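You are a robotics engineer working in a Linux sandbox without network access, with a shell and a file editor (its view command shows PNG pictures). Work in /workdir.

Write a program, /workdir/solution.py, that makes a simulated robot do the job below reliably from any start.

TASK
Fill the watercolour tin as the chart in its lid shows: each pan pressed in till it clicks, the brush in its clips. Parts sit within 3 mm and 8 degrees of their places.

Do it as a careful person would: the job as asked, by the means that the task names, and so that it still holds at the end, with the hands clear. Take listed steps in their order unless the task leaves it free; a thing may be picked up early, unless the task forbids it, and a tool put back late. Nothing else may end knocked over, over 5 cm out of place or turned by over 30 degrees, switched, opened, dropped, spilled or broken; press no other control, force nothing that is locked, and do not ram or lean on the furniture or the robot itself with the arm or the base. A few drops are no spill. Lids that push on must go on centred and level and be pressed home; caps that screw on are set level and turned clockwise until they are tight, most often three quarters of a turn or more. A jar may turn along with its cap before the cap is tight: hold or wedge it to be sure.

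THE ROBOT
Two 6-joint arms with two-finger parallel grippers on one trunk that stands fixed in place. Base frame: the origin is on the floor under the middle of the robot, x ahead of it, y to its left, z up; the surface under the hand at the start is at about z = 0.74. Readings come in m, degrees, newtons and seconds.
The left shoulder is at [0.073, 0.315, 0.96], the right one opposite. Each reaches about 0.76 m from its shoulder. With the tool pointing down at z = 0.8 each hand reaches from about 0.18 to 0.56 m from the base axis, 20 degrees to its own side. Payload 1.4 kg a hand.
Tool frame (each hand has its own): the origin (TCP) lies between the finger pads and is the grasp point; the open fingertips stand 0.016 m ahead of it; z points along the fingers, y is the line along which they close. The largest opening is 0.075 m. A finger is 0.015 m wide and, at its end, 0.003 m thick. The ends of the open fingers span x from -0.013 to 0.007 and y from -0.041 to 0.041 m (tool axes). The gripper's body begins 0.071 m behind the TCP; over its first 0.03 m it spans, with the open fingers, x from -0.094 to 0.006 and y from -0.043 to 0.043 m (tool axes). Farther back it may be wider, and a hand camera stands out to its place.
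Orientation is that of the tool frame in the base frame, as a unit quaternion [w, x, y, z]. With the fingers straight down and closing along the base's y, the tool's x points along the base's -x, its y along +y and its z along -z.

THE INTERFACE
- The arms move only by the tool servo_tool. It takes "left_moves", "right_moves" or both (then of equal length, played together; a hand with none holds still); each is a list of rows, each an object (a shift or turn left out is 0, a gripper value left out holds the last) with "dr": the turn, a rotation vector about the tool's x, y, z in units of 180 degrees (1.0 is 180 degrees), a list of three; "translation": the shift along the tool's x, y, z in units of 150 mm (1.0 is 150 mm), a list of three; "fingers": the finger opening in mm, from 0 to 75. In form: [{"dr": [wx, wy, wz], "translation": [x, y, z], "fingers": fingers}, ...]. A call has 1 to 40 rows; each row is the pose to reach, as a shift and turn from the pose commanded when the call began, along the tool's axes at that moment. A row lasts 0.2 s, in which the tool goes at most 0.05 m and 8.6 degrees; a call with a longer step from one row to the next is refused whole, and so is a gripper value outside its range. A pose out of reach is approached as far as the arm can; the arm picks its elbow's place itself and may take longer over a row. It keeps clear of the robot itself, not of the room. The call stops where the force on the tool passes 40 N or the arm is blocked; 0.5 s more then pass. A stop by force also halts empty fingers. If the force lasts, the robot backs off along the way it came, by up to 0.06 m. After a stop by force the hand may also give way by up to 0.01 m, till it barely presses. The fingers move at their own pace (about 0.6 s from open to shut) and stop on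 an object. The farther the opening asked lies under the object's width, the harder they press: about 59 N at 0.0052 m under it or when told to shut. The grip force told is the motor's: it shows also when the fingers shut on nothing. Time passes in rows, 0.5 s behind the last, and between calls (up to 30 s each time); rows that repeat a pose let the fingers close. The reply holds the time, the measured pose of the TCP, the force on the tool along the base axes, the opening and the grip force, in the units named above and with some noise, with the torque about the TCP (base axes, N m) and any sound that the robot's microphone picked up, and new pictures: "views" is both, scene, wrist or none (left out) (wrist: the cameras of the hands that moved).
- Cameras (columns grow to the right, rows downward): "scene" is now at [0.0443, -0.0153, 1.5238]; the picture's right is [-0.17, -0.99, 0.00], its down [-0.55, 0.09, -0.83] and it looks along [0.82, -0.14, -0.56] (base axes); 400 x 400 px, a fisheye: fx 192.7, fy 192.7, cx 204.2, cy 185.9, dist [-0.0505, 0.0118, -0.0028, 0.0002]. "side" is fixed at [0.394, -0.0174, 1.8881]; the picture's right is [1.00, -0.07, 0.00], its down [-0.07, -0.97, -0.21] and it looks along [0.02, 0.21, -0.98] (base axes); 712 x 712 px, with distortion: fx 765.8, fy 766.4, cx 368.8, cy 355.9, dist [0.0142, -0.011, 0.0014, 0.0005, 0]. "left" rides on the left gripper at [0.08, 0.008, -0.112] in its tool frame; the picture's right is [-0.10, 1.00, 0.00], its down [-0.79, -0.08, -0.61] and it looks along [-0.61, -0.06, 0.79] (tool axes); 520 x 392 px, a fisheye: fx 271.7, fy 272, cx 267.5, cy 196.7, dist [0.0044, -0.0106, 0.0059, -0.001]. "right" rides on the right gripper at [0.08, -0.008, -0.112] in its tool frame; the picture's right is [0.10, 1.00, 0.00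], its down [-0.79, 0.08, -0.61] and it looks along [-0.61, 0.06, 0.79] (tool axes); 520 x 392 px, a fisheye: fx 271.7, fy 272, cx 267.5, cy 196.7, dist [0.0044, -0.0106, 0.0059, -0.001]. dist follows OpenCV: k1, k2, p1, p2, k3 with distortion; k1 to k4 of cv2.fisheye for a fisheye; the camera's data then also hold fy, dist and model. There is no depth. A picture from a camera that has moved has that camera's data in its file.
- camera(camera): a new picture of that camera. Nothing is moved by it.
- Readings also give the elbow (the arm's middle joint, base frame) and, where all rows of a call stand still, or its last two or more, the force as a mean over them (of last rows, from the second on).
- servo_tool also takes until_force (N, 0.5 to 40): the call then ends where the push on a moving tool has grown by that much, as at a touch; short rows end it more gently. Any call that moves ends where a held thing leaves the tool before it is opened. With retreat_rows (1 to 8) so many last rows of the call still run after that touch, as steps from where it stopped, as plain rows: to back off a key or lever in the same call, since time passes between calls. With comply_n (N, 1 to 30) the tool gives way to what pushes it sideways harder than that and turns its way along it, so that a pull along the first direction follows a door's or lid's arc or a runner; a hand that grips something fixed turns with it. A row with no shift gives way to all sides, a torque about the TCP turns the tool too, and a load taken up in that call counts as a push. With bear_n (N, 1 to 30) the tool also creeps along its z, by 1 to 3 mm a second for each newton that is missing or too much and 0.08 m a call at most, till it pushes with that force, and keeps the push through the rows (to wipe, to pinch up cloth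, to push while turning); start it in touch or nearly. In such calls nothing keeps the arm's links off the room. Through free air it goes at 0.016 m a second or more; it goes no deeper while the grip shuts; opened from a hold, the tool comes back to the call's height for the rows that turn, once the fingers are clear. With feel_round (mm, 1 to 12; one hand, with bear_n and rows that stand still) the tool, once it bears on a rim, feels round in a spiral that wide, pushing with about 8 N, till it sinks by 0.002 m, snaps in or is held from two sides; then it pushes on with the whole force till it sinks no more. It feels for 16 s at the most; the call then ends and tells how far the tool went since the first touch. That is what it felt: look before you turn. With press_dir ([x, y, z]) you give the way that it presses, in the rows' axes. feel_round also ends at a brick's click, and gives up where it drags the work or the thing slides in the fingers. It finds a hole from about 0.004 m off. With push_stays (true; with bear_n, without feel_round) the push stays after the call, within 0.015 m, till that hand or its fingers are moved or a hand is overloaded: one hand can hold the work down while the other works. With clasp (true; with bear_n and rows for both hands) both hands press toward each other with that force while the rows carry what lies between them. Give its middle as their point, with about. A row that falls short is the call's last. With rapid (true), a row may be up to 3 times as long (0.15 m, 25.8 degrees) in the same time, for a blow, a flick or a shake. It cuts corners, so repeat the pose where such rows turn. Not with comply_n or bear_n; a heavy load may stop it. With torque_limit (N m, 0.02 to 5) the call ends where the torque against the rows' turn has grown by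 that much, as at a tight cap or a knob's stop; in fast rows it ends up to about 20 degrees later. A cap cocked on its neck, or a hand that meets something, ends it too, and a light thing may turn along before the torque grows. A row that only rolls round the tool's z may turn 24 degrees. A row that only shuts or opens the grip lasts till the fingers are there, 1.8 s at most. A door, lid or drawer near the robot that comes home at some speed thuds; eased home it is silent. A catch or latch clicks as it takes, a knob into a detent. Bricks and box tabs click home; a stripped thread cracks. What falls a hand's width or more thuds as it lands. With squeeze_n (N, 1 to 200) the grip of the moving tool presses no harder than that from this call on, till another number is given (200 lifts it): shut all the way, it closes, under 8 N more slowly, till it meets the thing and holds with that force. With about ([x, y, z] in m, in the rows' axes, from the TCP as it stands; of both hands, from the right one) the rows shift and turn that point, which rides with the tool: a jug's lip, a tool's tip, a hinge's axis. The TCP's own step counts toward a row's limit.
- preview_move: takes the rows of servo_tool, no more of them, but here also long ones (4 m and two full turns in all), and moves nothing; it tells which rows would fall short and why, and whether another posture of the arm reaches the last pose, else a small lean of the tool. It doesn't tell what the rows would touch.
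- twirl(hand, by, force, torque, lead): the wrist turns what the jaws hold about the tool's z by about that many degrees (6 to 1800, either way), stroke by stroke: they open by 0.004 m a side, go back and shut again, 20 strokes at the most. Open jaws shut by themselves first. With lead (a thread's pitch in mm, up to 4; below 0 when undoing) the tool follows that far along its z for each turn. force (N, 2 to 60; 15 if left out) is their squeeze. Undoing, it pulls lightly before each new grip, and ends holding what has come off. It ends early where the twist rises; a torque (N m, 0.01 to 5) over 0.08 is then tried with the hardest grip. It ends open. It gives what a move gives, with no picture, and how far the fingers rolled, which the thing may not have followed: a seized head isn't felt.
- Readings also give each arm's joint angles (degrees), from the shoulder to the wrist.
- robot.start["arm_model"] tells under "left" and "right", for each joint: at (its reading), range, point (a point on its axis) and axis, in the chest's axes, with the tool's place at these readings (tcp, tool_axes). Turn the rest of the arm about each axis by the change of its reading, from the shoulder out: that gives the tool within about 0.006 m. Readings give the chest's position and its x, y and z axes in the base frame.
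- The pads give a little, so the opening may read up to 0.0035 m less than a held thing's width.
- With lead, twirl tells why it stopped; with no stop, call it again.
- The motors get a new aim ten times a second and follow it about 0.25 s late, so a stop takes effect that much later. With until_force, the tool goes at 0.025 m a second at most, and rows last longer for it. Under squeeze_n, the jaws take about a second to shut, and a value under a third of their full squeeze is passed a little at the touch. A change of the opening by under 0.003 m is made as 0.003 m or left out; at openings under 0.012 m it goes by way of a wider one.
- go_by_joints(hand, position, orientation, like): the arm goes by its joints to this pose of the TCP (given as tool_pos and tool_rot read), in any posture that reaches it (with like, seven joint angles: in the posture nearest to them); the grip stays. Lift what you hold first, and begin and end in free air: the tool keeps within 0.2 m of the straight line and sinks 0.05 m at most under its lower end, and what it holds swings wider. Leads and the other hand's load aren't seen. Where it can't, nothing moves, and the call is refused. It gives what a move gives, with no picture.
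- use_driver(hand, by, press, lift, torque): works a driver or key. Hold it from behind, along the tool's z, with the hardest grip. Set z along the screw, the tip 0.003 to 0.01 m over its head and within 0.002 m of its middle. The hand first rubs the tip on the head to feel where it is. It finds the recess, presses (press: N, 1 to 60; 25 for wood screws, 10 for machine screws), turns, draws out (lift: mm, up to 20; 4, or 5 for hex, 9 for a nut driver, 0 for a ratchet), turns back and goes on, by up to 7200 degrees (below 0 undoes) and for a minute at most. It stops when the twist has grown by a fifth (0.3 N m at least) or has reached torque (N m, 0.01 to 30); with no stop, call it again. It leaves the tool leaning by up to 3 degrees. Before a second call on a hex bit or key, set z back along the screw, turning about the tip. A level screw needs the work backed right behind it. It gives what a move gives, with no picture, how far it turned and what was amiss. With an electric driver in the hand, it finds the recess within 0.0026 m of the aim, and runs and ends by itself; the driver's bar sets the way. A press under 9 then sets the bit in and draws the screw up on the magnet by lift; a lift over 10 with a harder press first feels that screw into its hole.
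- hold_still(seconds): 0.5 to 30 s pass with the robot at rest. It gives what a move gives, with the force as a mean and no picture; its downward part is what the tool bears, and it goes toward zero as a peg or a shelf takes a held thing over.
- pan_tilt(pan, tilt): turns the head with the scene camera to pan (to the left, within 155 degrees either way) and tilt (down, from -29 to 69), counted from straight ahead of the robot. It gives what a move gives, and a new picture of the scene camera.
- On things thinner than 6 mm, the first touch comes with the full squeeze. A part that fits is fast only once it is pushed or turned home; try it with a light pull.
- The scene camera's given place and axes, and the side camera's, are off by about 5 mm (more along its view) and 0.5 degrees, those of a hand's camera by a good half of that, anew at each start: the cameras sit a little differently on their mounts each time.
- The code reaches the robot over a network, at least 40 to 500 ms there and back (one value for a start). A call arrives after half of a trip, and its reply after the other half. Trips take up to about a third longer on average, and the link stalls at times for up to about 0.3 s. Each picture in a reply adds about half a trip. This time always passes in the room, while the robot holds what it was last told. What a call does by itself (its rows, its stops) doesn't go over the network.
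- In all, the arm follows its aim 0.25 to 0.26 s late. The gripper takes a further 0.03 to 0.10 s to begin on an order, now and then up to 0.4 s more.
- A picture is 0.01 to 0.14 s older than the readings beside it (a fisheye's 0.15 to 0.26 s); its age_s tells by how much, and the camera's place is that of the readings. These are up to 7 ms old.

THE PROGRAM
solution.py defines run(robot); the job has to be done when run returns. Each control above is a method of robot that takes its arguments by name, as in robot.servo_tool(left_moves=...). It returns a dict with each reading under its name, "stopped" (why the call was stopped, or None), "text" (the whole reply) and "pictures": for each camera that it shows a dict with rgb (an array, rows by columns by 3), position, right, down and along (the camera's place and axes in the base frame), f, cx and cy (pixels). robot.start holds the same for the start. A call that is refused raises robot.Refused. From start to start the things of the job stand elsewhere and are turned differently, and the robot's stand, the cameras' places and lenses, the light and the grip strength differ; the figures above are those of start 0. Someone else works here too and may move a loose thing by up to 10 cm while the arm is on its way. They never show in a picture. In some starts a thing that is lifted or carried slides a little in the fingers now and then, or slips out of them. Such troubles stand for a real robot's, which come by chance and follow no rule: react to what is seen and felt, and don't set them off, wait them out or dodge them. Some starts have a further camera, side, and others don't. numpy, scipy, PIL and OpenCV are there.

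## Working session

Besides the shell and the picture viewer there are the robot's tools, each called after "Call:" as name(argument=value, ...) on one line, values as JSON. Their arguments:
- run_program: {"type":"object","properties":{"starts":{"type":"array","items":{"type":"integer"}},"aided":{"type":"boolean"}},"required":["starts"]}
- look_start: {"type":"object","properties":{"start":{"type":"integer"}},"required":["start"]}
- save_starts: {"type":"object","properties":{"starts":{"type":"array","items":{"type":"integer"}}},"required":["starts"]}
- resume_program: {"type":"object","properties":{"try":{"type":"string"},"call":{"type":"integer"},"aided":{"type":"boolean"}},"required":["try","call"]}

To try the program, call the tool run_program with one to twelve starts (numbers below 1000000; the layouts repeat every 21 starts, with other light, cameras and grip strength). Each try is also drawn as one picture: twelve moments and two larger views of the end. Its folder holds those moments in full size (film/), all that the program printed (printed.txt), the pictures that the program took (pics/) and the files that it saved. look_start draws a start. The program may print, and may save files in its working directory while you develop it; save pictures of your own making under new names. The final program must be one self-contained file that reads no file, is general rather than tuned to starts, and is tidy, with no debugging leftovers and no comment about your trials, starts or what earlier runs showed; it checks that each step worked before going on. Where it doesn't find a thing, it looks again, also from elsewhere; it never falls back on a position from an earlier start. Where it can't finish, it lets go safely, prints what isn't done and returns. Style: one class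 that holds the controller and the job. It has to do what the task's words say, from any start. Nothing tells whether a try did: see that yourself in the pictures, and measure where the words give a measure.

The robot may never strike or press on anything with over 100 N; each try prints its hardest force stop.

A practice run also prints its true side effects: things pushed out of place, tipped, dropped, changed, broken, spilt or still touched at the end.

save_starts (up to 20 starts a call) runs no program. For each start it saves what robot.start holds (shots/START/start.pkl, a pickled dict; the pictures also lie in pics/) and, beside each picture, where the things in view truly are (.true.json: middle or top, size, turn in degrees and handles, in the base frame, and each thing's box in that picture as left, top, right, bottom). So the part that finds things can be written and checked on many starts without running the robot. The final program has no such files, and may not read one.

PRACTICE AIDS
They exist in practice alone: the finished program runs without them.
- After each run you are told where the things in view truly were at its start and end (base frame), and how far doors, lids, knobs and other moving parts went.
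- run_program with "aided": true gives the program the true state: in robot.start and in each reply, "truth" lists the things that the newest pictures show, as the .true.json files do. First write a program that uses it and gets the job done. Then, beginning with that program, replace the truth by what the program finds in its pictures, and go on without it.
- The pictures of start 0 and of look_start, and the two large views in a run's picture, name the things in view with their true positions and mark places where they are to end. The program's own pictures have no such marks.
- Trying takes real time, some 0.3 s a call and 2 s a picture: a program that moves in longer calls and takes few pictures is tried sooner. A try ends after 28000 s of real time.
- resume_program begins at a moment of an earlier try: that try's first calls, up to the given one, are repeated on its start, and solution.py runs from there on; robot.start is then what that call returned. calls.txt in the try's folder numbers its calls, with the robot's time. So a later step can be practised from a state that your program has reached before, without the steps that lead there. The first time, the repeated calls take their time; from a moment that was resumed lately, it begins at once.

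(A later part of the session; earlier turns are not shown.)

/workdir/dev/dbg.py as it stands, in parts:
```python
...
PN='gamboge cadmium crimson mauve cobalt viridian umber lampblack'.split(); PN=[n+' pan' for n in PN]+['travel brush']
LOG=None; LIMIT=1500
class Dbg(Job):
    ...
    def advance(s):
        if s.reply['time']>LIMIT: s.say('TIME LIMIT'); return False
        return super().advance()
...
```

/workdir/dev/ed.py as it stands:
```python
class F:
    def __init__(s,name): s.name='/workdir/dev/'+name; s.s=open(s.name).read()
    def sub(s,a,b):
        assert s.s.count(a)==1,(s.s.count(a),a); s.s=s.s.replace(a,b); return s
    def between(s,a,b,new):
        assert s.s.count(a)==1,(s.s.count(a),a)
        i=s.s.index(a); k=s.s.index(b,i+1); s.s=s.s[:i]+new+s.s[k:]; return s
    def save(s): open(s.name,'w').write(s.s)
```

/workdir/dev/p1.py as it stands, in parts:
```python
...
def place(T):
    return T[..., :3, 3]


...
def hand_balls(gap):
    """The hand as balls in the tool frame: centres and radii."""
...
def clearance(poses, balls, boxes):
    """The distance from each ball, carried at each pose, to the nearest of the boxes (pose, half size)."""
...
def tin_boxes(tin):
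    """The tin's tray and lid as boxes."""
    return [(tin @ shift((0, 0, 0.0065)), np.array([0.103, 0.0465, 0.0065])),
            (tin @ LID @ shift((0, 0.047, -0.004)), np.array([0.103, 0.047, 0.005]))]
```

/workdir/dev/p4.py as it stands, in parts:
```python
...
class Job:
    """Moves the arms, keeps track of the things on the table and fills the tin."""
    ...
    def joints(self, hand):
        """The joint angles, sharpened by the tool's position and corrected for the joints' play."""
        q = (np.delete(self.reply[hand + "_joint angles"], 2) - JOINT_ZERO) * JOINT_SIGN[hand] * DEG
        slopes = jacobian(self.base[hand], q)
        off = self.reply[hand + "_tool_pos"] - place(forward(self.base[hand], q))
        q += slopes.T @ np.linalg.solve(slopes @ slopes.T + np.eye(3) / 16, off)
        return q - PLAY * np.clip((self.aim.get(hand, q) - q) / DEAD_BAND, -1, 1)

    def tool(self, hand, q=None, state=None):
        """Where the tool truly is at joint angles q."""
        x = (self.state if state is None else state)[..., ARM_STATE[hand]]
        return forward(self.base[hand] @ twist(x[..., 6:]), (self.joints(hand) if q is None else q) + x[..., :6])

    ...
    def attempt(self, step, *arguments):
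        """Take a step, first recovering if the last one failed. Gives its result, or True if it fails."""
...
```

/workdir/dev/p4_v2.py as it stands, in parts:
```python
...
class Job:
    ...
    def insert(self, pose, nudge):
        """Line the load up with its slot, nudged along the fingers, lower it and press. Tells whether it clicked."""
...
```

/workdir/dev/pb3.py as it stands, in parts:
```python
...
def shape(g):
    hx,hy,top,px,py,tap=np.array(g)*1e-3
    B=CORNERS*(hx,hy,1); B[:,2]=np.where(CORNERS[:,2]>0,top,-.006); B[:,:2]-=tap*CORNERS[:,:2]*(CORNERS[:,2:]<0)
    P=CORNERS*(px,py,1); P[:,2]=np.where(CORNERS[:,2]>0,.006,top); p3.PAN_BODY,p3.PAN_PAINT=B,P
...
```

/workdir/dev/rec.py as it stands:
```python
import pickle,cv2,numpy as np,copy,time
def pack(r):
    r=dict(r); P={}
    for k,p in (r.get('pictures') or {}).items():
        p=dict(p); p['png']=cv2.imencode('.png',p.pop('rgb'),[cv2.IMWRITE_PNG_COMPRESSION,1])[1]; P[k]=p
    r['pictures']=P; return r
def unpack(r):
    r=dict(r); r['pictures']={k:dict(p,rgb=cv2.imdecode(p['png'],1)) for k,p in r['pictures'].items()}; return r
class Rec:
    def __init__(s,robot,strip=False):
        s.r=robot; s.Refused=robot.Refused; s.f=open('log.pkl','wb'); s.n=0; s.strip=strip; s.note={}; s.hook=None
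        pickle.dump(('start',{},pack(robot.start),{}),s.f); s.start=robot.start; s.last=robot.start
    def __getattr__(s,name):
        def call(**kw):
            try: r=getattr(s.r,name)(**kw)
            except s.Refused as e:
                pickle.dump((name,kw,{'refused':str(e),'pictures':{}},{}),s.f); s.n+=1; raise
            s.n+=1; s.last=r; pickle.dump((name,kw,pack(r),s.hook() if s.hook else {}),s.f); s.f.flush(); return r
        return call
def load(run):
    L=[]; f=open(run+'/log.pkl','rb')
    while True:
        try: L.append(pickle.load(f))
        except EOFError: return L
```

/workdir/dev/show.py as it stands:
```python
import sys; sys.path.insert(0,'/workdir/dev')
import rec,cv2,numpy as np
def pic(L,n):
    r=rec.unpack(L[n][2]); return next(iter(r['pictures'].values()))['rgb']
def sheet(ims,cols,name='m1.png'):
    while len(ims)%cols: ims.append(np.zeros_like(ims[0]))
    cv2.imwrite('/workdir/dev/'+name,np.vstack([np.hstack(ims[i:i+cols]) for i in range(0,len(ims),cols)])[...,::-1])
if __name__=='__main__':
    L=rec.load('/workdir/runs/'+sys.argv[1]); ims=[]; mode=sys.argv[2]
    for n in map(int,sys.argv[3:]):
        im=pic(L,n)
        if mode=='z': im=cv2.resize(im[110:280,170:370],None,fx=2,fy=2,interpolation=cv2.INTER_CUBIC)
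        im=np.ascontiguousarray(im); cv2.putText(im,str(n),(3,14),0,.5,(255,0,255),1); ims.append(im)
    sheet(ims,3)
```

```bash
cd /workdir; grep -v -E "settle|  load|  line|  meas|   F |RECOVER|plan" runs/026_start27/dbg.txt | cut -c1-170;  grep -v -E "settle|  load|  line|  meas|   F |RECOVER" runs/026_start28/dbg.txt | cut -c1-150
```

```text
 16   tin moved [-5.3 -8.2  0. ]
 48 edge 0.642 tin [426.5 116.9 -11.7] chart [0 1 2 3 4 5 6 7] 25.179751815098044 cpu 16
 48 left [-0.1  0.5  0.3  2.1 -0.4 -3.1 -0.  -0.7 -0.   9.9  0.4  0. ]
 48 right [ 0.1  0.2 -0.2 -1.6 -1.1 -1.7 -0.3 -0.4  0.  -7.8  1.1  2.8]
 48 ora4:14(533,-206) pur4:31(475,-160) bro3:15(467,-61) pin3:20(519,-100) red4:14(567,298) bro1:3(540,128) tur4:32(530,258) yel2:16(406,372) blu3:24(442,264) bla2:15(431
 48 FETCH gamboge pan t=111
 57   sink n2 [1.2 0.7 0.9] 
 58   held [ 1.7 -0.  18.3] gap 0.0287
 70   sink n2 [-1.4 -1.   0.8] true [-0.2 -1.4  1. ] yaw 0 tilt 2
 72    heard snap
 74   DONE gamboge pan true [-0.2 -1.4  0. ] yaw 0 tilt 0
 74 FETCH crimson pan t=172
 92   sink n3 [-0.  -1.5  4.3] 
 93   held [ 9.2  0.  19.7] gap 0.0287
 99   sink n1 [-0.2  1.1  1.1] true [-28.6 -89.1  -1. ] yaw -45 tilt 31
103   review err [-1.7  0.5 -0.3] tilt 0/0 False true [-27.4 -89.8  -5. ] yaw -46 tilt 0
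103   left crimson pan true [-27.4 -89.8  -5. ] yaw -46 tilt 0
103 FETCH cobalt pan t=249
112   sink n1 [0.7 1.4 0.3] 
113   held [ 1.7  0.  17.8] gap 0.029
127   sink n1 [-0.9 -0.9  0.5] true [-0.3 -1.1  1. ] yaw 1 tilt 3
130    heard snap
132   DONE cobalt pan true [-0.3 -1.1  0. ] yaw 1 tilt 0
132 FETCH viridian pan t=325
143   sink n2 [1.  0.2 1. ] 
144   held [ 1.4  0.  18. ] gap 0.029
156   sink n2 [-1.1 -0.7  0.3] true [ 0.  -0.5  1. ] yaw 0 tilt 1
159    heard snap
161   DONE viridian pan true [ 0.  -0.5  0. ] yaw 0 tilt 0
161 FETCH lampblack pan t=393
171   sink n2 [-0.5  0.4 -0.1] 
172   held [ 1.2  0.  17.4] gap 0.029
185   sink n1 [-0.  -0.1 -0.4] true [-0.  -0.3  1. ] yaw 0 tilt 1
188    heard snap
190   DONE lampblack pan true [-0.  -0.3  0. ] yaw 0 tilt 0
190 FETCH cadmium pan t=459
202   sink n1 [-1.3 -2.2 -3.2] 
203   held [-2.   0.  14.6] gap 0.0294
210   sink n2 [-1.5 -2.2  1. ] true [ -28.4 -149.9    0. ] yaw -49 tilt 4
214   review err [-0.1 -1.4 -0.2] tilt 0/0 False true [ -29.2 -151.1   -5. ] yaw -51 tilt 0
214   left cadmium pan true [ -29.2 -151.1   -5. ] yaw -51 tilt 0
214 FETCH mauve pan t=522
230   sink n3 [3.4 1.5 2.3] 
231   held [ 2.6 -0.  20.4] gap 0.0287
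236 A step failed: the place has gone out of reach
240   stock [ 379.4 -123.2 1014.7] ['yel(235,-63)']
267   sink n1 [-2.4  0.  -2. ] true [-0.9 -0.8  1. ] yaw 0 tilt 1
270    heard snap
272   DONE mauve pan true [ 0.1 -0.6  0. ] yaw 0 tilt 0
272 FETCH umber pan t=691
289   sink n1 [ 1.7 -0.3 -2.4] 
290   held [ 1.2  0.  14.5] gap 0.029
303    heard pop
303   sink n2 [-0.5  0.4  0.3] true [-0.6  0.   3. ] yaw -1 tilt 1
309   review err [-0.1  0.4  0. ] tilt 0/0 True true [ 0.5 -0.8  1. ] yaw 1 tilt 0
309   left umber pan true [ 0.5 -0.8  1. ] yaw 1 tilt 0
309 FETCH crimson pan t=784
321   sink n3 [ 1.  -0.8  0.3] 
322   held [ 3.  -0.  17.6] gap 0.0287
336   sink n1 [-0.5 -0.1  0.2] true [-1.2 -1.5  2. ] yaw 1 tilt 1
339    heard snap
341   DONE crimson pan true [-0.2 -1.3  0. ] yaw 1 tilt 0
341 POKE umber pan t=860 true [-0.6  0.   1. ] yaw -1 tilt 0
352   sink n3 [0.1 0.2 2.7] 
354    heard snap
355   DONE umber pan true [-0.4 -1.   0. ] yaw -2 tilt 0
355 FETCH cadmium pan t=893
358   gone yellow [235.1 -62.9 756.7]
367   sink n2 [-0.1 -1.6  1.1] 
368   held [ 3.2  0.  18.4] gap 0.0287
381   sink n1 [-0.5 -1.3  1.3] true [ 0.2 -0.7  3. ] yaw 0 tilt 2
384    heard snap
386   DONE cadmium pan true [ 0.2 -0.7  0. ] yaw 0 tilt 0
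386 FETCH travel brush t=968
398   sink n2 [ 1.3 -1.9  0.2] 
399   held [ 5.1 -0.  14.5] gap 0.0059
412   sink n3 [-0.9 -0.5  3.2] true [1.1 0.6 2. ] yaw 1 tilt 45
419   clips 48 2 [ 1.9 -0.4  0. ] true [2.1 0.8 1. ] yaw 1 tilt 42
419   review None None true [2.1 0.8 1. ] yaw 1 tilt 42
419   DONE travel brush true [2.1 0.8 1. ] yaw 1 tilt 42
420 The tin is filled.
420 t=1048 cpu 57
 16   tin moved [0.3 4.2 0. ]
 49 edge 0.684 tin [520.1  75.6  10.6] chart [0 1 2 3 4 5 6 7] 23.288587124597292 cpu 12
 49 left [ 0.4  0.2  0.2 -2.5 -2.   1.4  0.1 -0.3  0.  -9.2  5.2  2.3]
 49 right [-0.3  0.7  0.2  1.7  1.1 -2.5 -0.3 -0.7 -0.   8.  -3.8  1.3]
 49 ora4:21(523,-227) pur4:21(624,-219) bro3:16(545,-92) pin2:14(569,-147) blu4:32(560,256) gre3:24(618,253) bla3:22(523,202) tur2:11(577,200) yel2:16
 49 FETCH gamboge pan t=108
 49   plan left final 0.9 pitch 5 w 30 [-29.   56.6 -21.4 -36.8   4.9  37.7]
 51   plan left final 0.9 pitch 5 w 30 [-29.   56.6 -21.4 -36.8   4.9  37.7]
 59   sink n2 [-0.3  0.5  0.6] 
 60   held [ 1.6 -0.  18. ] gap 0.0288
 60   plan left final 0.8 pitch 5 w 30 [-29.   56.6 -21.6 -36.5   4.8  37.7]
 63   plan left final 0.7 pitch 8 w 30 [-29.8  53.7 -16.4 -40.9   6.6  38.3]
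 73   sink n2 [-0.   0.1  1.6] true [0.3 0.3 2. ] yaw -1 tilt 3
 75    heard snap
 77   DONE gamboge pan true [ 0.1 -0.7  0. ] yaw -1 tilt 0
 77 FETCH crimson pan t=172
 77   plan left final 1.0 pitch 5 w 30 [-26.   66.5 -40.7 -27.5   4.7  34.6]
 80   plan left final 1.0 pitch 5 w 30 [-26.   66.5 -40.7 -27.5   4.7  34.6]
 86   sink n1 [-0.4 -0.2  0.7] 
 87   held [ 1.7 -0.  18.1] gap 0.0288
 87   plan left final 0.9 pitch 6 w 30 [-26.2  65.5 -39.1 -28.7   5.1  34.7]
 90   plan left final 0.8 pitch 9 w 30 [-26.9  61.4 -31.4 -34.7   6.9  35. ]
101   sink n1 [0.3 0.3 1.5] true [-0.1 -0.6  2. ] yaw 1 tilt 4
103    heard snap
105   DONE crimson pan true [-0.1 -0.6  0. ] yaw 1 tilt 0
105 FETCH cobalt pan t=236
105   plan left final 1.8 pitch 15 w 30 [-25.2  66.1 -40.3 -35.9  10.3  32.7]
108   plan left final 1.8 pitch 15 w 30 [-25.2  66.1 -40.3 -35.9  10.3  32.7]
115   sink n2 [-1.3 -0.2 -4.9] 
116   held [ 1.  -0.  13.4] gap 0.0288
116   plan left final 1.7 pitch 15 w 30 [-25.2  66.7 -40.5 -35.9  10.   32.8]
119   plan left final 2.3 pitch 18 w 30 [-25.8  62.6 -32.1 -43.   12.1  32.9]
135   sink n3 [0.1 0.7 4.1] true [0.1 2.7 4. ] yaw 1 tilt 2
141   review err [-3.1 -2.9  3.8] tilt 0/9 True true [0.1 2.7 2. ] yaw 0 tilt 9
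141   left cobalt pan true [0.1 2.7 2. ] yaw 0 tilt 9
141 FETCH viridian pan t=319
141   plan left final 5.1 pitch 25 w 30 [-25.7  61.  -28.9 -50.7  15.9  31.5]
143   plan left final 5.4 pitch 25 w 30 [-25.7  61.  -28.9 -50.7  15.9  31.5]
145 A step failed: the thing is not where it was
147 FETCH lampblack pan t=331
147   plan left final 8.4 pitch 30 w 30 [-23.9  67.  -39.4 -51.   17.8  28.7]
150   stock [ 568.8  273.4 1003.8] ['gre(612,255)']
150   plan left final 8.9 pitch 30 w 30 [-23.9  66.9 -39.3 -51.1  17.8  28.7]
159   sink n3 [ 1.8 -0.3  2.3] 
160   held [ 6.7 -0.  19.6] gap 0.0288
160   plan left final 4.7 pitch 31 w 30 [-24.1  65.8 -37.2 -52.7  18.3  28.7]
163   no tin False
165   no tin True
170   no tin True
172   no tin True
177   no tin True
179   no tin True
184   no tin True
184 A step failed: the tin is not to be found
186   plan left final 5.4 pitch 33 w 30 [-24.2  64.4 -33.9 -56.4  20.   29.3]
188   no tin False
190   no tin True
195   no tin True
197   plan left final 6.2 pitch 36 w 30 [-24.9  61.4 -26.8 -62.9  21.   28.1]
199   no tin False
201   no tin False
203   no tin False
206   sink n3 [0.5 0.8 2.6] true [-1.1  1.5  3. ] yaw 1 tilt 3
208    heard snap
210   DONE lampblack pan true [-0.2 -1.   0. ] yaw 0 tilt 0
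210 FETCH cadmium pan t=496
210   plan right final 3.7 pitch 20 w 30 [ 45.   67.7 -44.1 -42.4 -11.6 -30.6]
215   plan right final 3.4 pitch 20 w 30 [ 45.   67.7 -44.1 -42.4 -11.6 -30.6]
224   sink n1 [ 0.2  0.1 -0.2] 
225   held [ 4.5  0.  17.6] gap 0.0288
225   plan right final 2.7 pitch 21 w 30 [ 45.2  66.7 -42.  -44.2 -12.1 -30.6]
228   no tin False
230   no tin True
235   no tin True
237   no tin True
242   no tin True
244   no tin True
249   no tin True
249 A step failed: the tin is not to be found
251   plan right final 2.7 pitch 21 w 30 [ 45.4  66.9 -42.5 -44.  -11.9 -30.2]
253   no tin False
255   no tin True
260   no tin True
262   no tin True
267   no tin True
269   tin moved [-7.  26.9  0. ]
269   plan right stop 8.3 pitch 23 w 30 [ 39.6  30.2  28.3 -69.1 -21.7 -65.2]
272   sink n1 [-3.4 -3.  -0. ] true [-142.7 -150.4   -3. ] yaw -41 tilt 1
276   review err [-0.9 -0.3 -0.4] tilt 0/0 False true [-143.7 -150.2   -5. ] yaw -41 tilt 0
276   left cadmium pan true [-143.7 -150.2   -5. ] yaw -41 tilt 0
276 FETCH mauve pan t=681
276   plan right stop 44.2 pitch 20 w 19 [ 27.4  30.   26.9 -70.1 -17.2 -53. ]
278   plan right stop 43.9 pitch 20 w 19 [ 27.4  30.   26.9 -70.1 -17.2 -53. ]
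284   sink n1 [-0.8 -0.9 -0.2] 
285   held [ 7.6  0.  15.3] gap 0.0176
285   plan right stop 37.1 pitch 20 w 19 [ 27.2  30.1  26.7 -69.8 -16.9 -52.9]
288   plan right stop 37.1 pitch 20 w 19 [ 27.2  30.2  26.6 -69.8 -16.8 -52.9]
291   sink n1 [-2.7  0.6  0.9] true [-160.7 -205.4    4. ] yaw 49 tilt 35
295   no tin False
295   review err [-0.7 -1.6  3.7] tilt 16/0 False true [-165.1 -201.5   -5. ] yaw 49 tilt 0
295   left mauve pan true [-165.1 -201.5   -5. ] yaw 49 tilt 0
295 FETCH umber pan t=727
295   plan right final 3.6 pitch 20 w 30 [ 46.2  70.8 -50.6 -39.1 -11.7 -30.9]
297   stock [ 448.1 -183.4  983.8] ['bla(490,14)']
297   plan right final 3.6 pitch 20 w 30 [ 46.2  70.8 -50.6 -39.1 -11.7 -30.9]
303   sink n1 [2.2 0.7 1.4] 
304   held [ 6.7  0.  18.5] gap 0.0288
304   plan right final 2.8 pitch 21 w 30 [ 46.2  70.3 -49.8 -39.9 -12.1 -30.8]
307   no tin False
309   no tin True
314   no tin True
316   no tin True
321   no tin True
323   no tin True
328   no tin True
328 A step failed: the tin is not to be found
330   plan right stop 8.4 pitch 22 w 30 [ 45.4  43.    5.5 -66.2 -15.5 -40.7]
332   no tin False
332   gone black [489.8  13.8 768.8]
332   plan right stop 8.4 pitch 22 w 30 [ 45.4  43.    5.5 -66.2 -15.5 -40.7]
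335   sink n1 [-2.7 -0.4  0.7] true [-198.5  -60.1   -3. ] yaw -11 tilt 2
339   no tin False
339   review err [-1.5 -0.9 -0.2] tilt 0/0 False true [-197.5  -60.3   -5. ] yaw -11 tilt 0
339   left umber pan true [-197.5  -60.3   -5. ] yaw -11 tilt 0
339 FETCH cadmium pan t=846
339   plan left final 1.3 pitch 10 w 30 [-28.4  56.4 -21.4 -40.6   7.9  36.8]
343   plan left final 1.0 pitch 10 w 30 [-28.6  56.  -20.6 -41.    8.   37.1]
351   sink n2 [-0.5 -0.   1.6] 
352   held [ 2.5  0.  19.4] gap 0.0288
352   plan left final 0.7 pitch 10 w 30 [-28.7  55.5 -20.  -41.3   8.2  37.2]
355   no tin False
357   no tin True
362   no tin True
364   no tin True
369   no tin True
371   no tin True
376   no tin True
376 A step failed: the tin is not to be found
378   plan left final 0.8 pitch 12 w 30 [-28.8  54.9 -19.2 -42.8   9.2  37.8]
380   no tin False
382   no tin True
387   no tin True
389   plan left stop 8.8 pitch 10 w 30 [-23.4  37.2  16.  -57.3   9.9  51.2]
392   sink n1 [-3.3  1.6 -0.1] true [-59.7  88.2  -2. ] yaw 20 tilt 1
396   no tin False
396   review err [-1.5  0.8 -0.3] tilt 0/0 False true [-59.9  87.2  -5. ] yaw 20 tilt 0
396   left cadmium pan true [-59.9  87.2  -5. ] yaw 20 tilt 0
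396 FETCH cobalt pan t=999
396   plan left final 1.8 pitch 15 w 30 [-27.8  63.4 -35.2 -38.   10.9  35.8]
398   stock [396.7 114.7 986.3] ['bla(632,142)']
398   plan left final 1.8 pitch 15 w 30 [-27.8  63.4 -35.2 -38.   10.9  35.8]
399 A step failed: stopped in row 10 (left hand): the force on the tool passed its limit at 40 N (the readings are from after the stop); the commanded
401 FETCH viridian pan t=1010
401   plan left final 4.1 pitch 25 w 30 [-31.8  51.4 -10.5 -57.8  18.1  38. ]
403   plan left final 4.2 pitch 25 w 30 [-31.8  51.4 -10.5 -57.8  18.1  38. ]
410   sink n2 [1.9 1.  1.8] 
411   held [ 6.4 -0.  19.2] gap 0.0288
411   plan left final 2.9 pitch 26 w 30 [-32.1  50.5  -9.  -59.4  19.   38. ]
414   no tin False
416   no tin True
421   no tin True
423   no tin True
428   no tin True
430   no tin True
435   no tin True
435 A step failed: the tin is not to be found
437   plan left final 4.1 pitch 30 w 30 [-26.6  57.5 -21.5 -58.4  19.4  32.3]
439   no tin False
441   no tin True
446   no tin True
448   no tin True
453   no tin True
455   no tin True
460   no tin True
460 A step failed: the tin is not to be found
462   plan left stop 8.4 pitch 10 w 30 [ -3.6  31.5  25.  -59.8  -6.6 -57.7]
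464   no tin False
464   plan left stop 8.4 pitch 10 w 30 [ -3.9  31.8  24.6 -59.5  -6.1 -57.5]
467   sink n1 [-4.5  0.9  0.5] true [-120.   235.6    1. ] yaw -71 tilt 19
471   no tin False
471   review err [-0.9  2.9 -0.4] tilt 0/0 False true [-122.  236.   -5.] yaw -84 tilt 0
471   left viridian pan true [-122.  236.   -5.] yaw -84 tilt 0
471 FETCH mauve pan t=1193
471   plan left final 7.4 pitch 30 w 30 [-29.8  50.5  -7.3 -64.6  20.7  35.4]
473   plan left final 8.0 pitch 30 w 30 [-29.8  50.5  -7.3 -64.6  20.7  35.4]
484   sink n3 [-1.2  0.7 -2.7] 
485   held [ 4.6  0.  15.2] gap 0.0288
485   plan left final 4.2 pitch 30 w 30 [-29.7  51.   -7.8 -64.4  20.4  35.4]
488   no tin False
490   no tin True
495   no tin True
497   no tin True
502   no tin True
504   no tin True
509   no tin True
509 A step failed: the tin is not to be found
511   plan left final 4.6 pitch 31 w 30 [-30.1  50.2  -5.6 -67.   21.5  35.4]
513   no tin False
515   no tin True
520   no tin True
522   no tin True
527   no tin True
529   no tin True
534   no tin True
534 A step failed: the tin is not to be found
536   plan left stop 7.2 pitch 11 w 30 [ -8.3  32.5  24.9 -64.    8.6  36.1]
538   tin moved [-6.5  2.3  0. ]
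538   plan left stop 6.8 pitch 11 w 30 [ -8.4  27.1  34.2 -63.2  11.9  66.3]
541   sink n1 [-5.4  0.2  1.1] true [-121.5  190.4    3. ] yaw 50 tilt 18
545   review err [-1.5  1.3 -0.2] tilt 0/0 False true [-123.8  188.9   -5. ] yaw 50 tilt 0
545   left mauve pan true [-123.8  188.9   -5. ] yaw 50 tilt 0
545 FETCH umber pan t=1397
545   plan left final 3.3 pitch 20 w 30 [-23.3  72.4 -52.4 -34.7  12.6  30.6]
547   plan left final 3.3 pitch 20 w 30 [-23.4  72.7 -53.1 -34.3  12.6  30.7]
553   sink n1 [-0.4  0.1  0.7] 
554   held [ 4.2 -0.  18.6] gap 0.0288
554   plan left final 2.4 pitch 21 w 30 [-23.5  71.1 -49.8 -36.6  13.1  30.7]
557   no tin False
559   no tin True
564   no tin True
566   no tin True
571   no tin True
573   no tin True
578   no tin True
578 A step failed: the tin is not to be found
580   plan left final 2.7 pitch 21 w 30 [-23.4  73.5 -54.7 -34.1  13.6  31.8]
582   no tin False
584   no tin True
589   no tin True
591   no tin True
596   no tin True
598   no tin True
603   no tin True
603 A step failed: the tin is not to be found
605 TIME LIMIT
605   plan left stop 9.4 pitch 21 w 30 [-42.8  44.1   4.6 -67.1   6.   10.4]
607   no tin False
607   plan left stop 9.4 pitch 21 w 30 [-42.9  44.2   4.5 -67.1   6.   10.5]
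610   sink n1 [-2.6  0.9  0.8] true [-195.9  -57.5   -4. ] yaw -41 tilt 1
614   no tin False
614   review err [-0.8  0.8 -0.7] tilt 0/0 False true [-197.1  -58.3   -5. ] yaw -41 tilt 0
614   left umber pan true [-197.1  -58.3   -5. ] yaw -41 tilt 0
615 Not in place: orange pan, purple pan, blue pan, green pan, brown pan, brush
615 t=1583 cpu 144
```

```bash
cd /workdir; cat dev/rl.py; cat dev/t7.py; cat > /tmp/lid.py <<'EOF'
import sys; sys.path.insert(0,'/workdir/dev')
import rec
L=rec.load('/workdir/runs/'+sys.argv[1]); last=None
for n,(name,kw,r,x) in enumerate(L):
    for t in r.get('truth',[]):
        if 'lid' in t['name']:
            if last is None: print(t)
            c=[round(v,3) for v in t['centre']]
            if c!=last: print(n,x.get('tag'),c)
            last=c
EOF
python /tmp/lid.py 026_start28 | head -20; python dev/show.py 026_start28 f 143 145 150 153 156 163
```

```text
import sys,glob; sys.path.insert(0,'/workdir/dev')
from p4 import *
import rec,pickle
from show import sheet
np.set_printoptions(suppress=True,linewidth=220,precision=1,sign=' ')
PN=[n+' pan' for n in 'gamboge cadmium crimson mauve cobalt viridian umber lampblack'.split()]+['travel brush']
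def tinpose(t): return shift([*t['centre'][:2],TABLE])@spin(2,t['yaw']*DEG)
def replay(run,want=lambda x:True):
    """yield (n, job, view, note, truth) for each hand picture"""
    L=rec.load(run); T={}
    class R: start=L[0][2]
    j=Job(R); j.play=lambda *a,**k:None
    for n,(name,kw,r,x) in enumerate(L[:-1]):
        T={**T,**{t['name']:t for t in r.get('truth',[])}}
        if not x or x.get('hand') not in r['pictures'] or not want(x): continue
        y=L[n+1][3]
        if not y: continue
        j.reply=rec.unpack(r); j.hand=x['hand']; j.aim=y['qc']; j.state=y['state']; j.mount=y['mount']; j.seated=x['seated']
        yield n,j,j.view(),x,T
def overlay(v,pts,s=3,box=(110,230,190,350),col=(0,255,255)):
    im=cv2.resize(v.rgb,None,fx=s,fy=s,interpolation=cv2.INTER_CUBIC)
    for u in project(v,np.array(pts)): cv2.circle(im,tuple(np.round((u+.5)*s-.5).astype(int).tolist()),1,col,-1)
    return np.ascontiguousarray(im[box[0]*s:box[1]*s,box[2]*s:box[3]*s])
from data import *
from p4 import *
import cam,time,sys
EDGE=[.69,.675,.639,.639,.648,.645,.643,.68,.642,.635,.605,.645,.594,.643,.597,.642,.645,.639,.693,.695,.685]
PN='gamboge cadmium crimson mauve cobalt viridian umber lampblack'.split()
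for n in (map(int,sys.argv[1:]) if sys.argv[1:] else range(21)):
    S=pickle.load(open(f'/workdir/shots/{n}/start.pkl','rb')); j=Job(SimpleNamespace(start=S)); j.state[:]=0; j.edge=EDGE[n]
    T=cam.truth(n); j.loosen_tin(0,tinpose(T['watercolour tin'])); t0=time.time()
    P={k[:-4]:SimpleNamespace(half=PAN,turns=PAN_TURNS,pose=truepose(t)@spin(1,np.pi/2*(t['tilt']>80))) for k,t in T.items() if k.endswith(' pan')}
    j.pans=list(P.values()); j.brush=SimpleNamespace(distance=1,half=BRUSH,turns=BRUSH_TURNS,pose=truepose(T['travel brush'])); s='%2d '%n; j.note_brush(j.brush.pose,0)
    for i,t in enumerate([P.get(k) for k in PN]+[j.brush]):
        if t is None: s+='     ?      '; continue
        if i==8: j.seated=set(range(8))
        try: p=j.plan(t,i); s+='%s%s%s%+3.0f%5.1f '%(p.hand[0],' ' if p.final else 'S',' ' if width(t,p.grasp)>.025 else 'x',np.degrees(-np.arcsin((t.pose@p.grasp)[2,0])),p.cost)+'|'
        except RuntimeError: s+='    NONE    |'
    print(s,'%.0fs'%(time.time()-t0),flush=True)
{'name': 'watercolour tin lid', 'centre': [0.507, 0.146, 0.795], 'handles': [[0.504, 0.161, 0.837]], 'moves': 'turns', 'axis': [-0.98, -0.19, 0.0], 'pivot': [0.512, 0.122, 0.753], 'now': 112.0, 'shut_open': [0.0, 112.0]}
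0 None [0.507, 0.146, 0.795]
153 fetch [0.508, 0.142, 0.797]
155 fetch [0.508, 0.141, 0.797]
158 fetch [0.508, 0.14, 0.797]
207 press [0.507, 0.141, 0.797]
390 deliver [0.508, 0.136, 0.799]
391 deliver [0.51, 0.129, 0.8]
393 deliver [0.51, 0.128, 0.801]Traceback (most recent call last):
  File "/workdir/dev/show.py", line 11, in <module>
    im=pic(L,n)
  File "/workdir/dev/show.py", line 4, in pic
    r=rec.unpack(L[n][2]); return next(iter(r['pictures'].values()))['rgb']
                                  ~~~~^^^^^^^^^^^^^^^^^^^^^^^^^^^^^^
StopIteration
```

View /workdir/dev/m1.png

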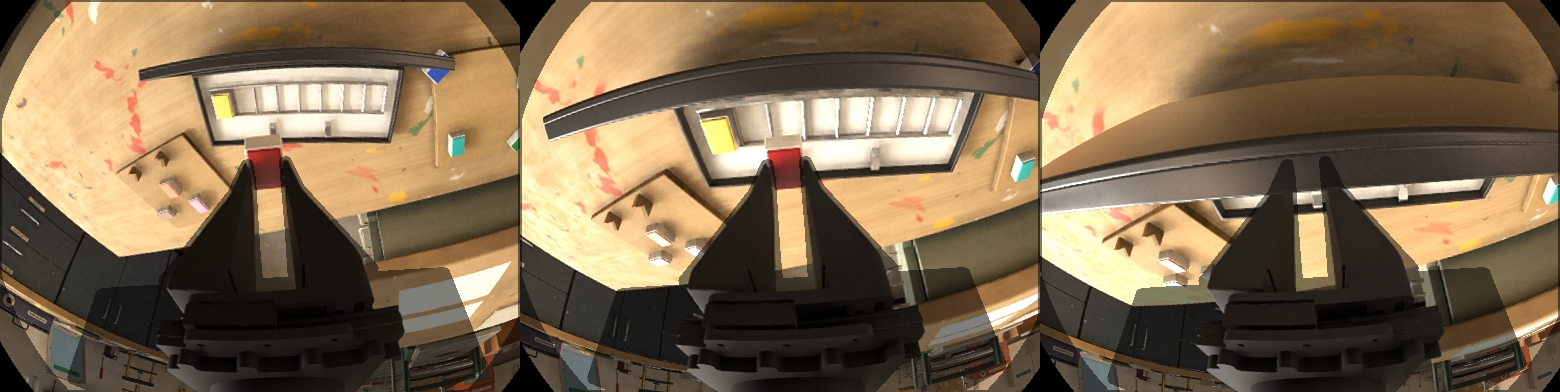

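```bash
cd /workdir; cat > dev/show.py <<'EOF'
import sys; sys.path.insert(0,'/workdir/dev')
import rec,cv2,numpy as np
def pic(L,n):
    while not L[n][2]['pictures']: n-=1
    r=rec.unpack(L[n][2]); return next(iter(r['pictures'].values()))['rgb']
def sheet(ims,cols,name='m1.png'):
    while len(ims)%cols: ims.append(np.zeros_like(ims[0]))
    cv2.imwrite('/workdir/dev/'+name,np.vstack([np.hstack(ims[i:i+cols]) for i in range(0,len(ims),cols)])[...,::-1])
if __name__=='__main__':
    L=rec.load('/workdir/runs/'+sys.argv[1]); ims=[]; mode=sys.argv[2]
    for n in map(int,sys.argv[3:]):
        im=pic(L,n)
        if mode=='z': im=cv2.resize(im[110:280,170:370],None,fx=2,fy=2,interpolation=cv2.INTER_CUBIC)
        else: im=cv2.resize(im,(520,392))
        im=np.ascontiguousarray(im); cv2.putText(im,str(n),(3,14),0,.5,(255,0,255),1); ims.append(im)
    sheet(ims,3)
EOF
cat > dev/cl.py <<'EOF'
from rl import *
L=rec.load('/workdir/runs/'+sys.argv[1])
class R: start=L[0][2]
j=Job(R)
for n in range(int(sys.argv[2]),int(sys.argv[3])):
    name,kw,r,x=L[n]; y=L[n+1][3]
    j.reply=r; j.hand=h=x['hand']; j.aim=y['qc']; j.state=y['state']
    T=j.tool(h); B=hand_balls(r[h+'_finger_gap']); c=clearance(T,B,tin_boxes(j.tin)[1:]); k=c.argmin()
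    lid=[t['now'] for t in r.get('truth',[]) if 'lid' in t['name']]
    print(n,x['tag'],len(kw.get(h+'_moves',[])),'pic' if r['pictures'] else '',j.joints(h)/DEG,place(T)*1e3,'lid %.1f'%(c[k]*1e3),B[k]*1e3,lid,r[h+'_contact_force'])
EOF
cd dev; python cl.py 026_start28 148 162; python cl.py 026_start28 387 394; python show.py 026_start28 f 143 145 150 153 156 163
```

```text
148 fetch 5  [ -3.1  57.8 -50.3 -20.2 -16.6 -44. ] [ 574.9  256.   888.8] lid 70.0 [ -2.8 -22.3  14.8   1.6] [112.0] [0.8, 0.2, -2.2]
149 fetch 16  [ -18.    49.8  -35.8  -11.9    1.9 -100.2] [ 523.3  201.2  890.5] lid 37.5 [-2.8 38.7 14.8  1.6] [112.0] [6.0, -2.3, 0.7]
150 fetch 1 pic [ -18.    49.8  -35.8  -11.9    1.9 -100.2] [ 523.5  201.2  890.5] lid 37.4 [-2.8 38.7 14.8  1.6] [112.0] [5.7, -1.9, -0.6]
151 fetch 12  [  -7.    59.2  -33.7  -16.7  -27.7 -104.4] [ 519.6  205.6  806.5] lid 6.7 [-31.7  25.3 -20.3   4.7] [112.0] [-0.6, -1.1, 1.3]
152 fetch 1 pic [  -7.    59.2  -33.7  -16.8  -27.7 -104.5] [ 520.   205.6  806.3] lid 6.6 [-31.7  25.3 -20.3   4.7] [112.0] [-0.2, -0.4, 1.5]
153 fetch 18  [  -6.9   62.5  -33.8  -20.2  -27.8 -104.5] [ 524.9  205.7  779.9] lid 1.2 [-43.4  27.6 -36.6   7. ] [106.3] [-0.9, -0.1, 0.5]
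154 fetch 1 pic [  -6.9   62.5  -33.9  -20.1  -27.8 -104.5] [ 525.   205.7  779.8] lid 1.2 [-43.4  27.6 -36.6   7. ] [106.3] [-2.0, 0.5, 0.7]
155 fetch 15  [  -6.8   62.5  -33.7  -20.4  -28.3 -105.6] [ 525.9  204.7  779.6] lid 0.5 [-43.4  27.6 -36.6   7. ] [105.4] [0.7, -0.2, 0.4]
156 fetch 12  [  -6.7   62.7  -33.8  -20.2  -28.3 -105.6] [ 525.2  205.   778. ] lid 1.4 [-43.4  27.6 -36.6   7. ] [105.3] [-2.9, 0.1, 0.7]
157 fetch 10  [  -6.8   62.7  -33.6  -20.5  -28.3 -105.6] [ 525.4  204.3  777.4] lid 1.0 [-43.4  27.6 -36.6   7. ] [105.2] [1.1, 1.2, 2.6]
158 fetch 10  [  -6.8   63.1  -33.8  -20.3  -28.3 -105.6] [ 524.   204.4  774.6] lid 2.3 [-43.4  27.6 -36.6   7. ] [104.2] [-6.0, 0.2, 2.4]
159 fetch 6  [  -6.8   63.1  -33.7  -20.5  -28.3 -105.6] [ 524.4  204.5  774.3] lid 2.5 [-43.4  27.6 -36.6   7. ] [104.2] [0.0, 0.5, 3.1]
160 fetch 1  [  -6.8   63.3  -33.8  -20.2  -28.3 -105.5] [ 523.1  204.7  773.5] lid 4.7 [-55.8  23.6 -54.2   9.6] [103.9] [-6.5, -0.1, 3.1]
161 deliver 6  [  -6.6   47.8  -34.    -4.5  -28.3 -105.5] [ 492.8  209.5  900.4] lid 58.7 [  1.3  15.7  14.8   1.6] [103.9] [0.2, -0.4, -2.1]
387 deliver 1 pic [-22.7  53.2 -45.1 -14.7   1.5  54.5] [ 495.2   83.1  903.4] lid 71.1 [-2.8 15.7 14.8  1.6] [104.7] [-6.6, 2.3, -2.6]
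388 deliver 25  [-30.7  51.9 -42.8 -16.1   2.2 -56.8] [ 496.    88.8  904.4] lid 73.8 [  5.2 -15.7  14.8   1.6] [104.7] [6.0, -3.3, 0.7]
389 deliver 1 pic [-30.7  51.9 -42.8 -16.1   2.2 -56.8] [ 496.    88.7  904.5] lid 100.2 [-13.8 -16.6   1.8   2.6] [104.7] [6.2, -2.4, 0.9]
390 deliver 21  [-23.2  32.8  15.9 -51.7  10.   51.2] [ 383.6  154.2  794.6] lid 131.0 [  5.2 -15.7  14.8   1.6] [97.3] [-1.6, -0.7, 1.6]
391 deliver 20  [-23.1  35.9  15.9 -56.6   9.6  51.2] [ 393.2  149.1  775.2] lid 120.2 [  4.3 -16.6   1.8   2.6] [89.2] [-0.2, -0.4, 0.0]
392 deliver 14  [-23.1  37.4  15.9 -56.5   9.6  51.3] [ 388.2  151.1  766. ] lid 120.9 [ -9. -30. -88.  19.] [89.2] [-1.3, 0.8, 1.2]
393 deliver 1  [-23.1  37.4  15.9 -56.5   9.6  51.3] [ 388.2  151.2  766. ] lid 117.3 [  2.2 -23.1 -20.3   4.7] [87.5] [-0.6, 0.6, 1.2]
```

View /workdir/dev/m1.png

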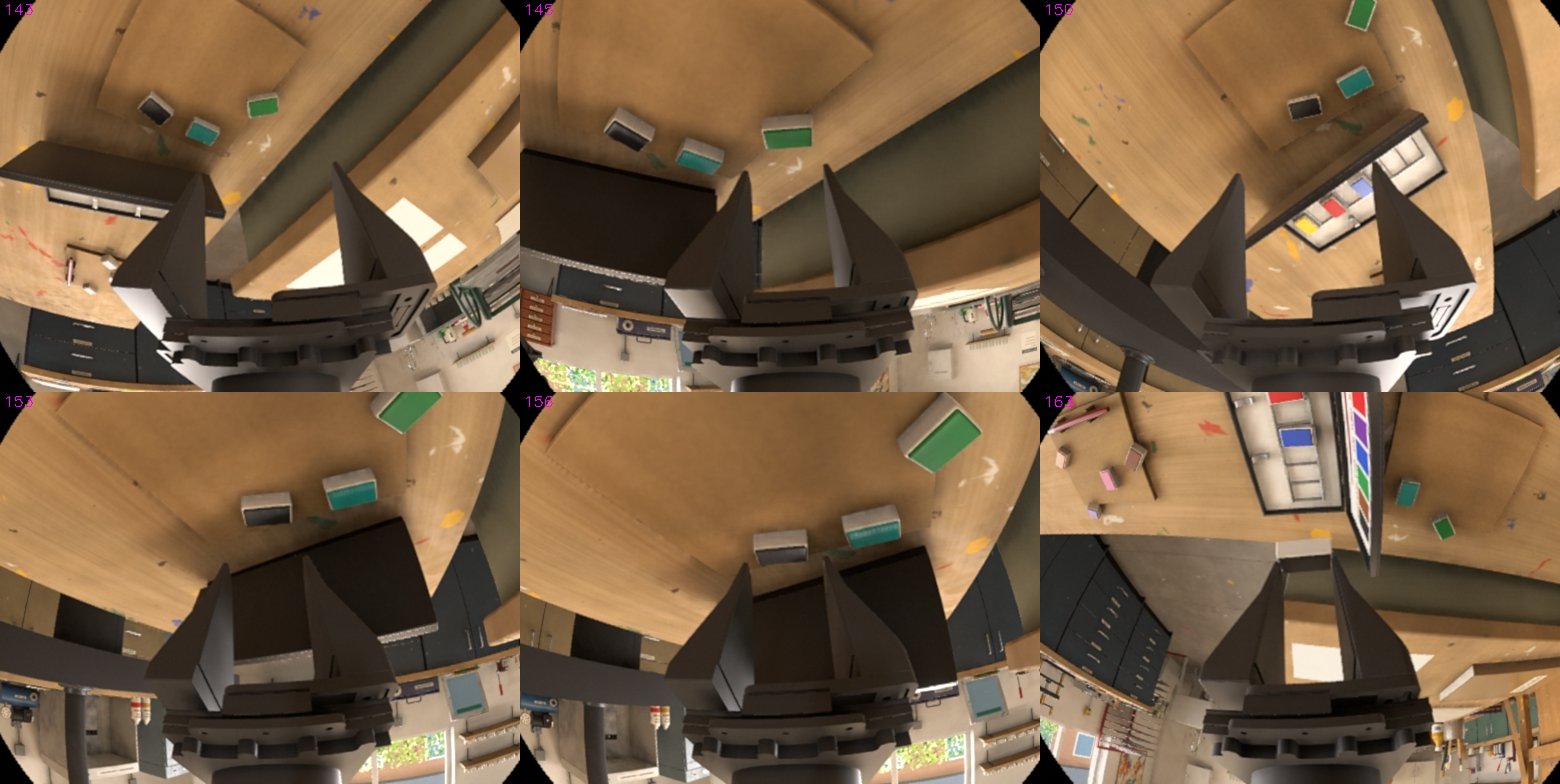

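```bash
cd /workdir/dev; grep -l feel_round *.py; cat > snap.py <<'EOF'
import pickle,zlib,io,os,numpy as np,rec,cv2
def dump(job,path):
    class P(pickle.Pickler):
        def persistent_id(s,o):
            if isinstance(o,np.ndarray) and o.ndim>=2 and o.shape[0]>=392 and o.shape[1]>=400:
                if o.ndim==2: return ('free',o.shape,zlib.compress(np.packbits(o).tobytes(),1))
                return ('rgb',zlib.crc32(np.ascontiguousarray(o[::8,::8]).tobytes())) if o.shape[2]==3 else ('none',)
    os.makedirs(os.path.dirname(path),exist_ok=True)
    with open(path,'wb') as f: P(f).dump({k:v for k,v in job.__dict__.items() if k not in('robot','play')})
_C={}
def log(run):
    if run not in _C:
        _C.clear(); L=rec.load(run); idx={}
        for n,e in enumerate(L):
            for k,p in e[2]['pictures'].items(): idx[zlib.crc32(np.ascontiguousarray(cv2.imdecode(p['png'],1)[::8,::8]).tobytes())]=p['png']
        _C[run]=L,idx
    return _C[run]
def load(run,n):
    L,idx=log(run); ns=sorted(int(f[:-4]) for f in os.listdir(run+'/st')); n=max(k for k in ns if k<=n); got={}
    class U(pickle.Unpickler):
        def persistent_load(s,p):
            if p[0]=='free': return np.unpackbits(np.frombuffer(zlib.decompress(p[2]),np.uint8))[:p[1][0]*p[1][1]].reshape(p[1])
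            if p[0]=='rgb':
                if p[1] not in got: got[p[1]]=cv2.imdecode(idx[p[1]],1) if p[1] in idx else None
                return got[p[1]]
    return n,U(open(run+'/st/%d.pkl'%n,'rb')).load()
class Stop(BaseException): pass
class Replay:
    class Refused(Exception): pass
    def __init__(s,run,n=0,stop=10**9):
        s.L=log(run)[0]; s.n=n; s.stop=stop; s.start=rec.unpack(s.L[0][2]); s.hook=None
    def __getattr__(s,name):
        def call(**kw):
            if s.n>=s.stop or s.n+1>=len(s.L) or s.L[s.n+1][0]!=name: raise Stop
            s.n+=1; r=s.L[s.n][2]
            if 'refused' in r: raise s.Refused(r['refused'])
            return rec.unpack(r)
        return call
def job(run,n,stop=None,cls=None,quiet=False):
    """the job at the last snapshot up to call n, on a robot that replays the log; with stop, played on till that call"""
    import dbg,p4,sys
    run='/workdir/runs/'+run; dbg.LOG=open('/dev/null','w') if quiet else sys.stdout; dbg.SNAP=None
    n,st=load(run,n); j=(cls or dbg.Dbg)(Replay(run,n,stop or 10**9)); j.__dict__.update(st); p4.print=j.say
    if stop:
        try:
            while j.attempt(j.advance): pass
        except Stop: pass
    return j
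if __name__=='__main__':
    import dbg,p4,sys
    for run in sys.argv[1:]:
        run='/workdir/runs/'+run; dbg.LOG=open('/dev/null','w'); dbg.SNAP=run+'/st'; j=dbg.Dbg(Replay(run)); p4.print=j.say
        try: j.run()
        except Stop: print('stopped')
        print(run,j.robot.n,len(j.robot.L))
EOF
python - <<'EOF'
import sys; sys.path.insert(0,'/workdir/dev')
from ed import F
f=F('dbg.py')
f.sub("LOG=None; LIMIT=1500","LOG=None; LIMIT=1800; SNAP='st'\nimport snap")
f.sub("        if s.reply['time']>LIMIT:","        if SNAP: snap.dump(s,SNAP+'/%d.pkl'%s.robot.n)\n        if s.reply['time']>LIMIT:")
f.save()
EOF
export OPENBLAS_NUM_THREADS=1; (python snap.py 026_start21 026_start27 & python snap.py 026_start26 026_start28; wait); du -sh ../runs/026_start21/st ../runs; df -h /workdir | tail -1
```

```text
/workdir/runs/026_start21 480 481
/workdir/runs/026_start27 420 421
/workdir/runs/026_start26 479 480
stopped
/workdir/runs/026_start28 615 616
8.9M	../runs/026_start21/st
1.5G	../runs
/dev/vda        252G  3.3G   78G   4% /
```

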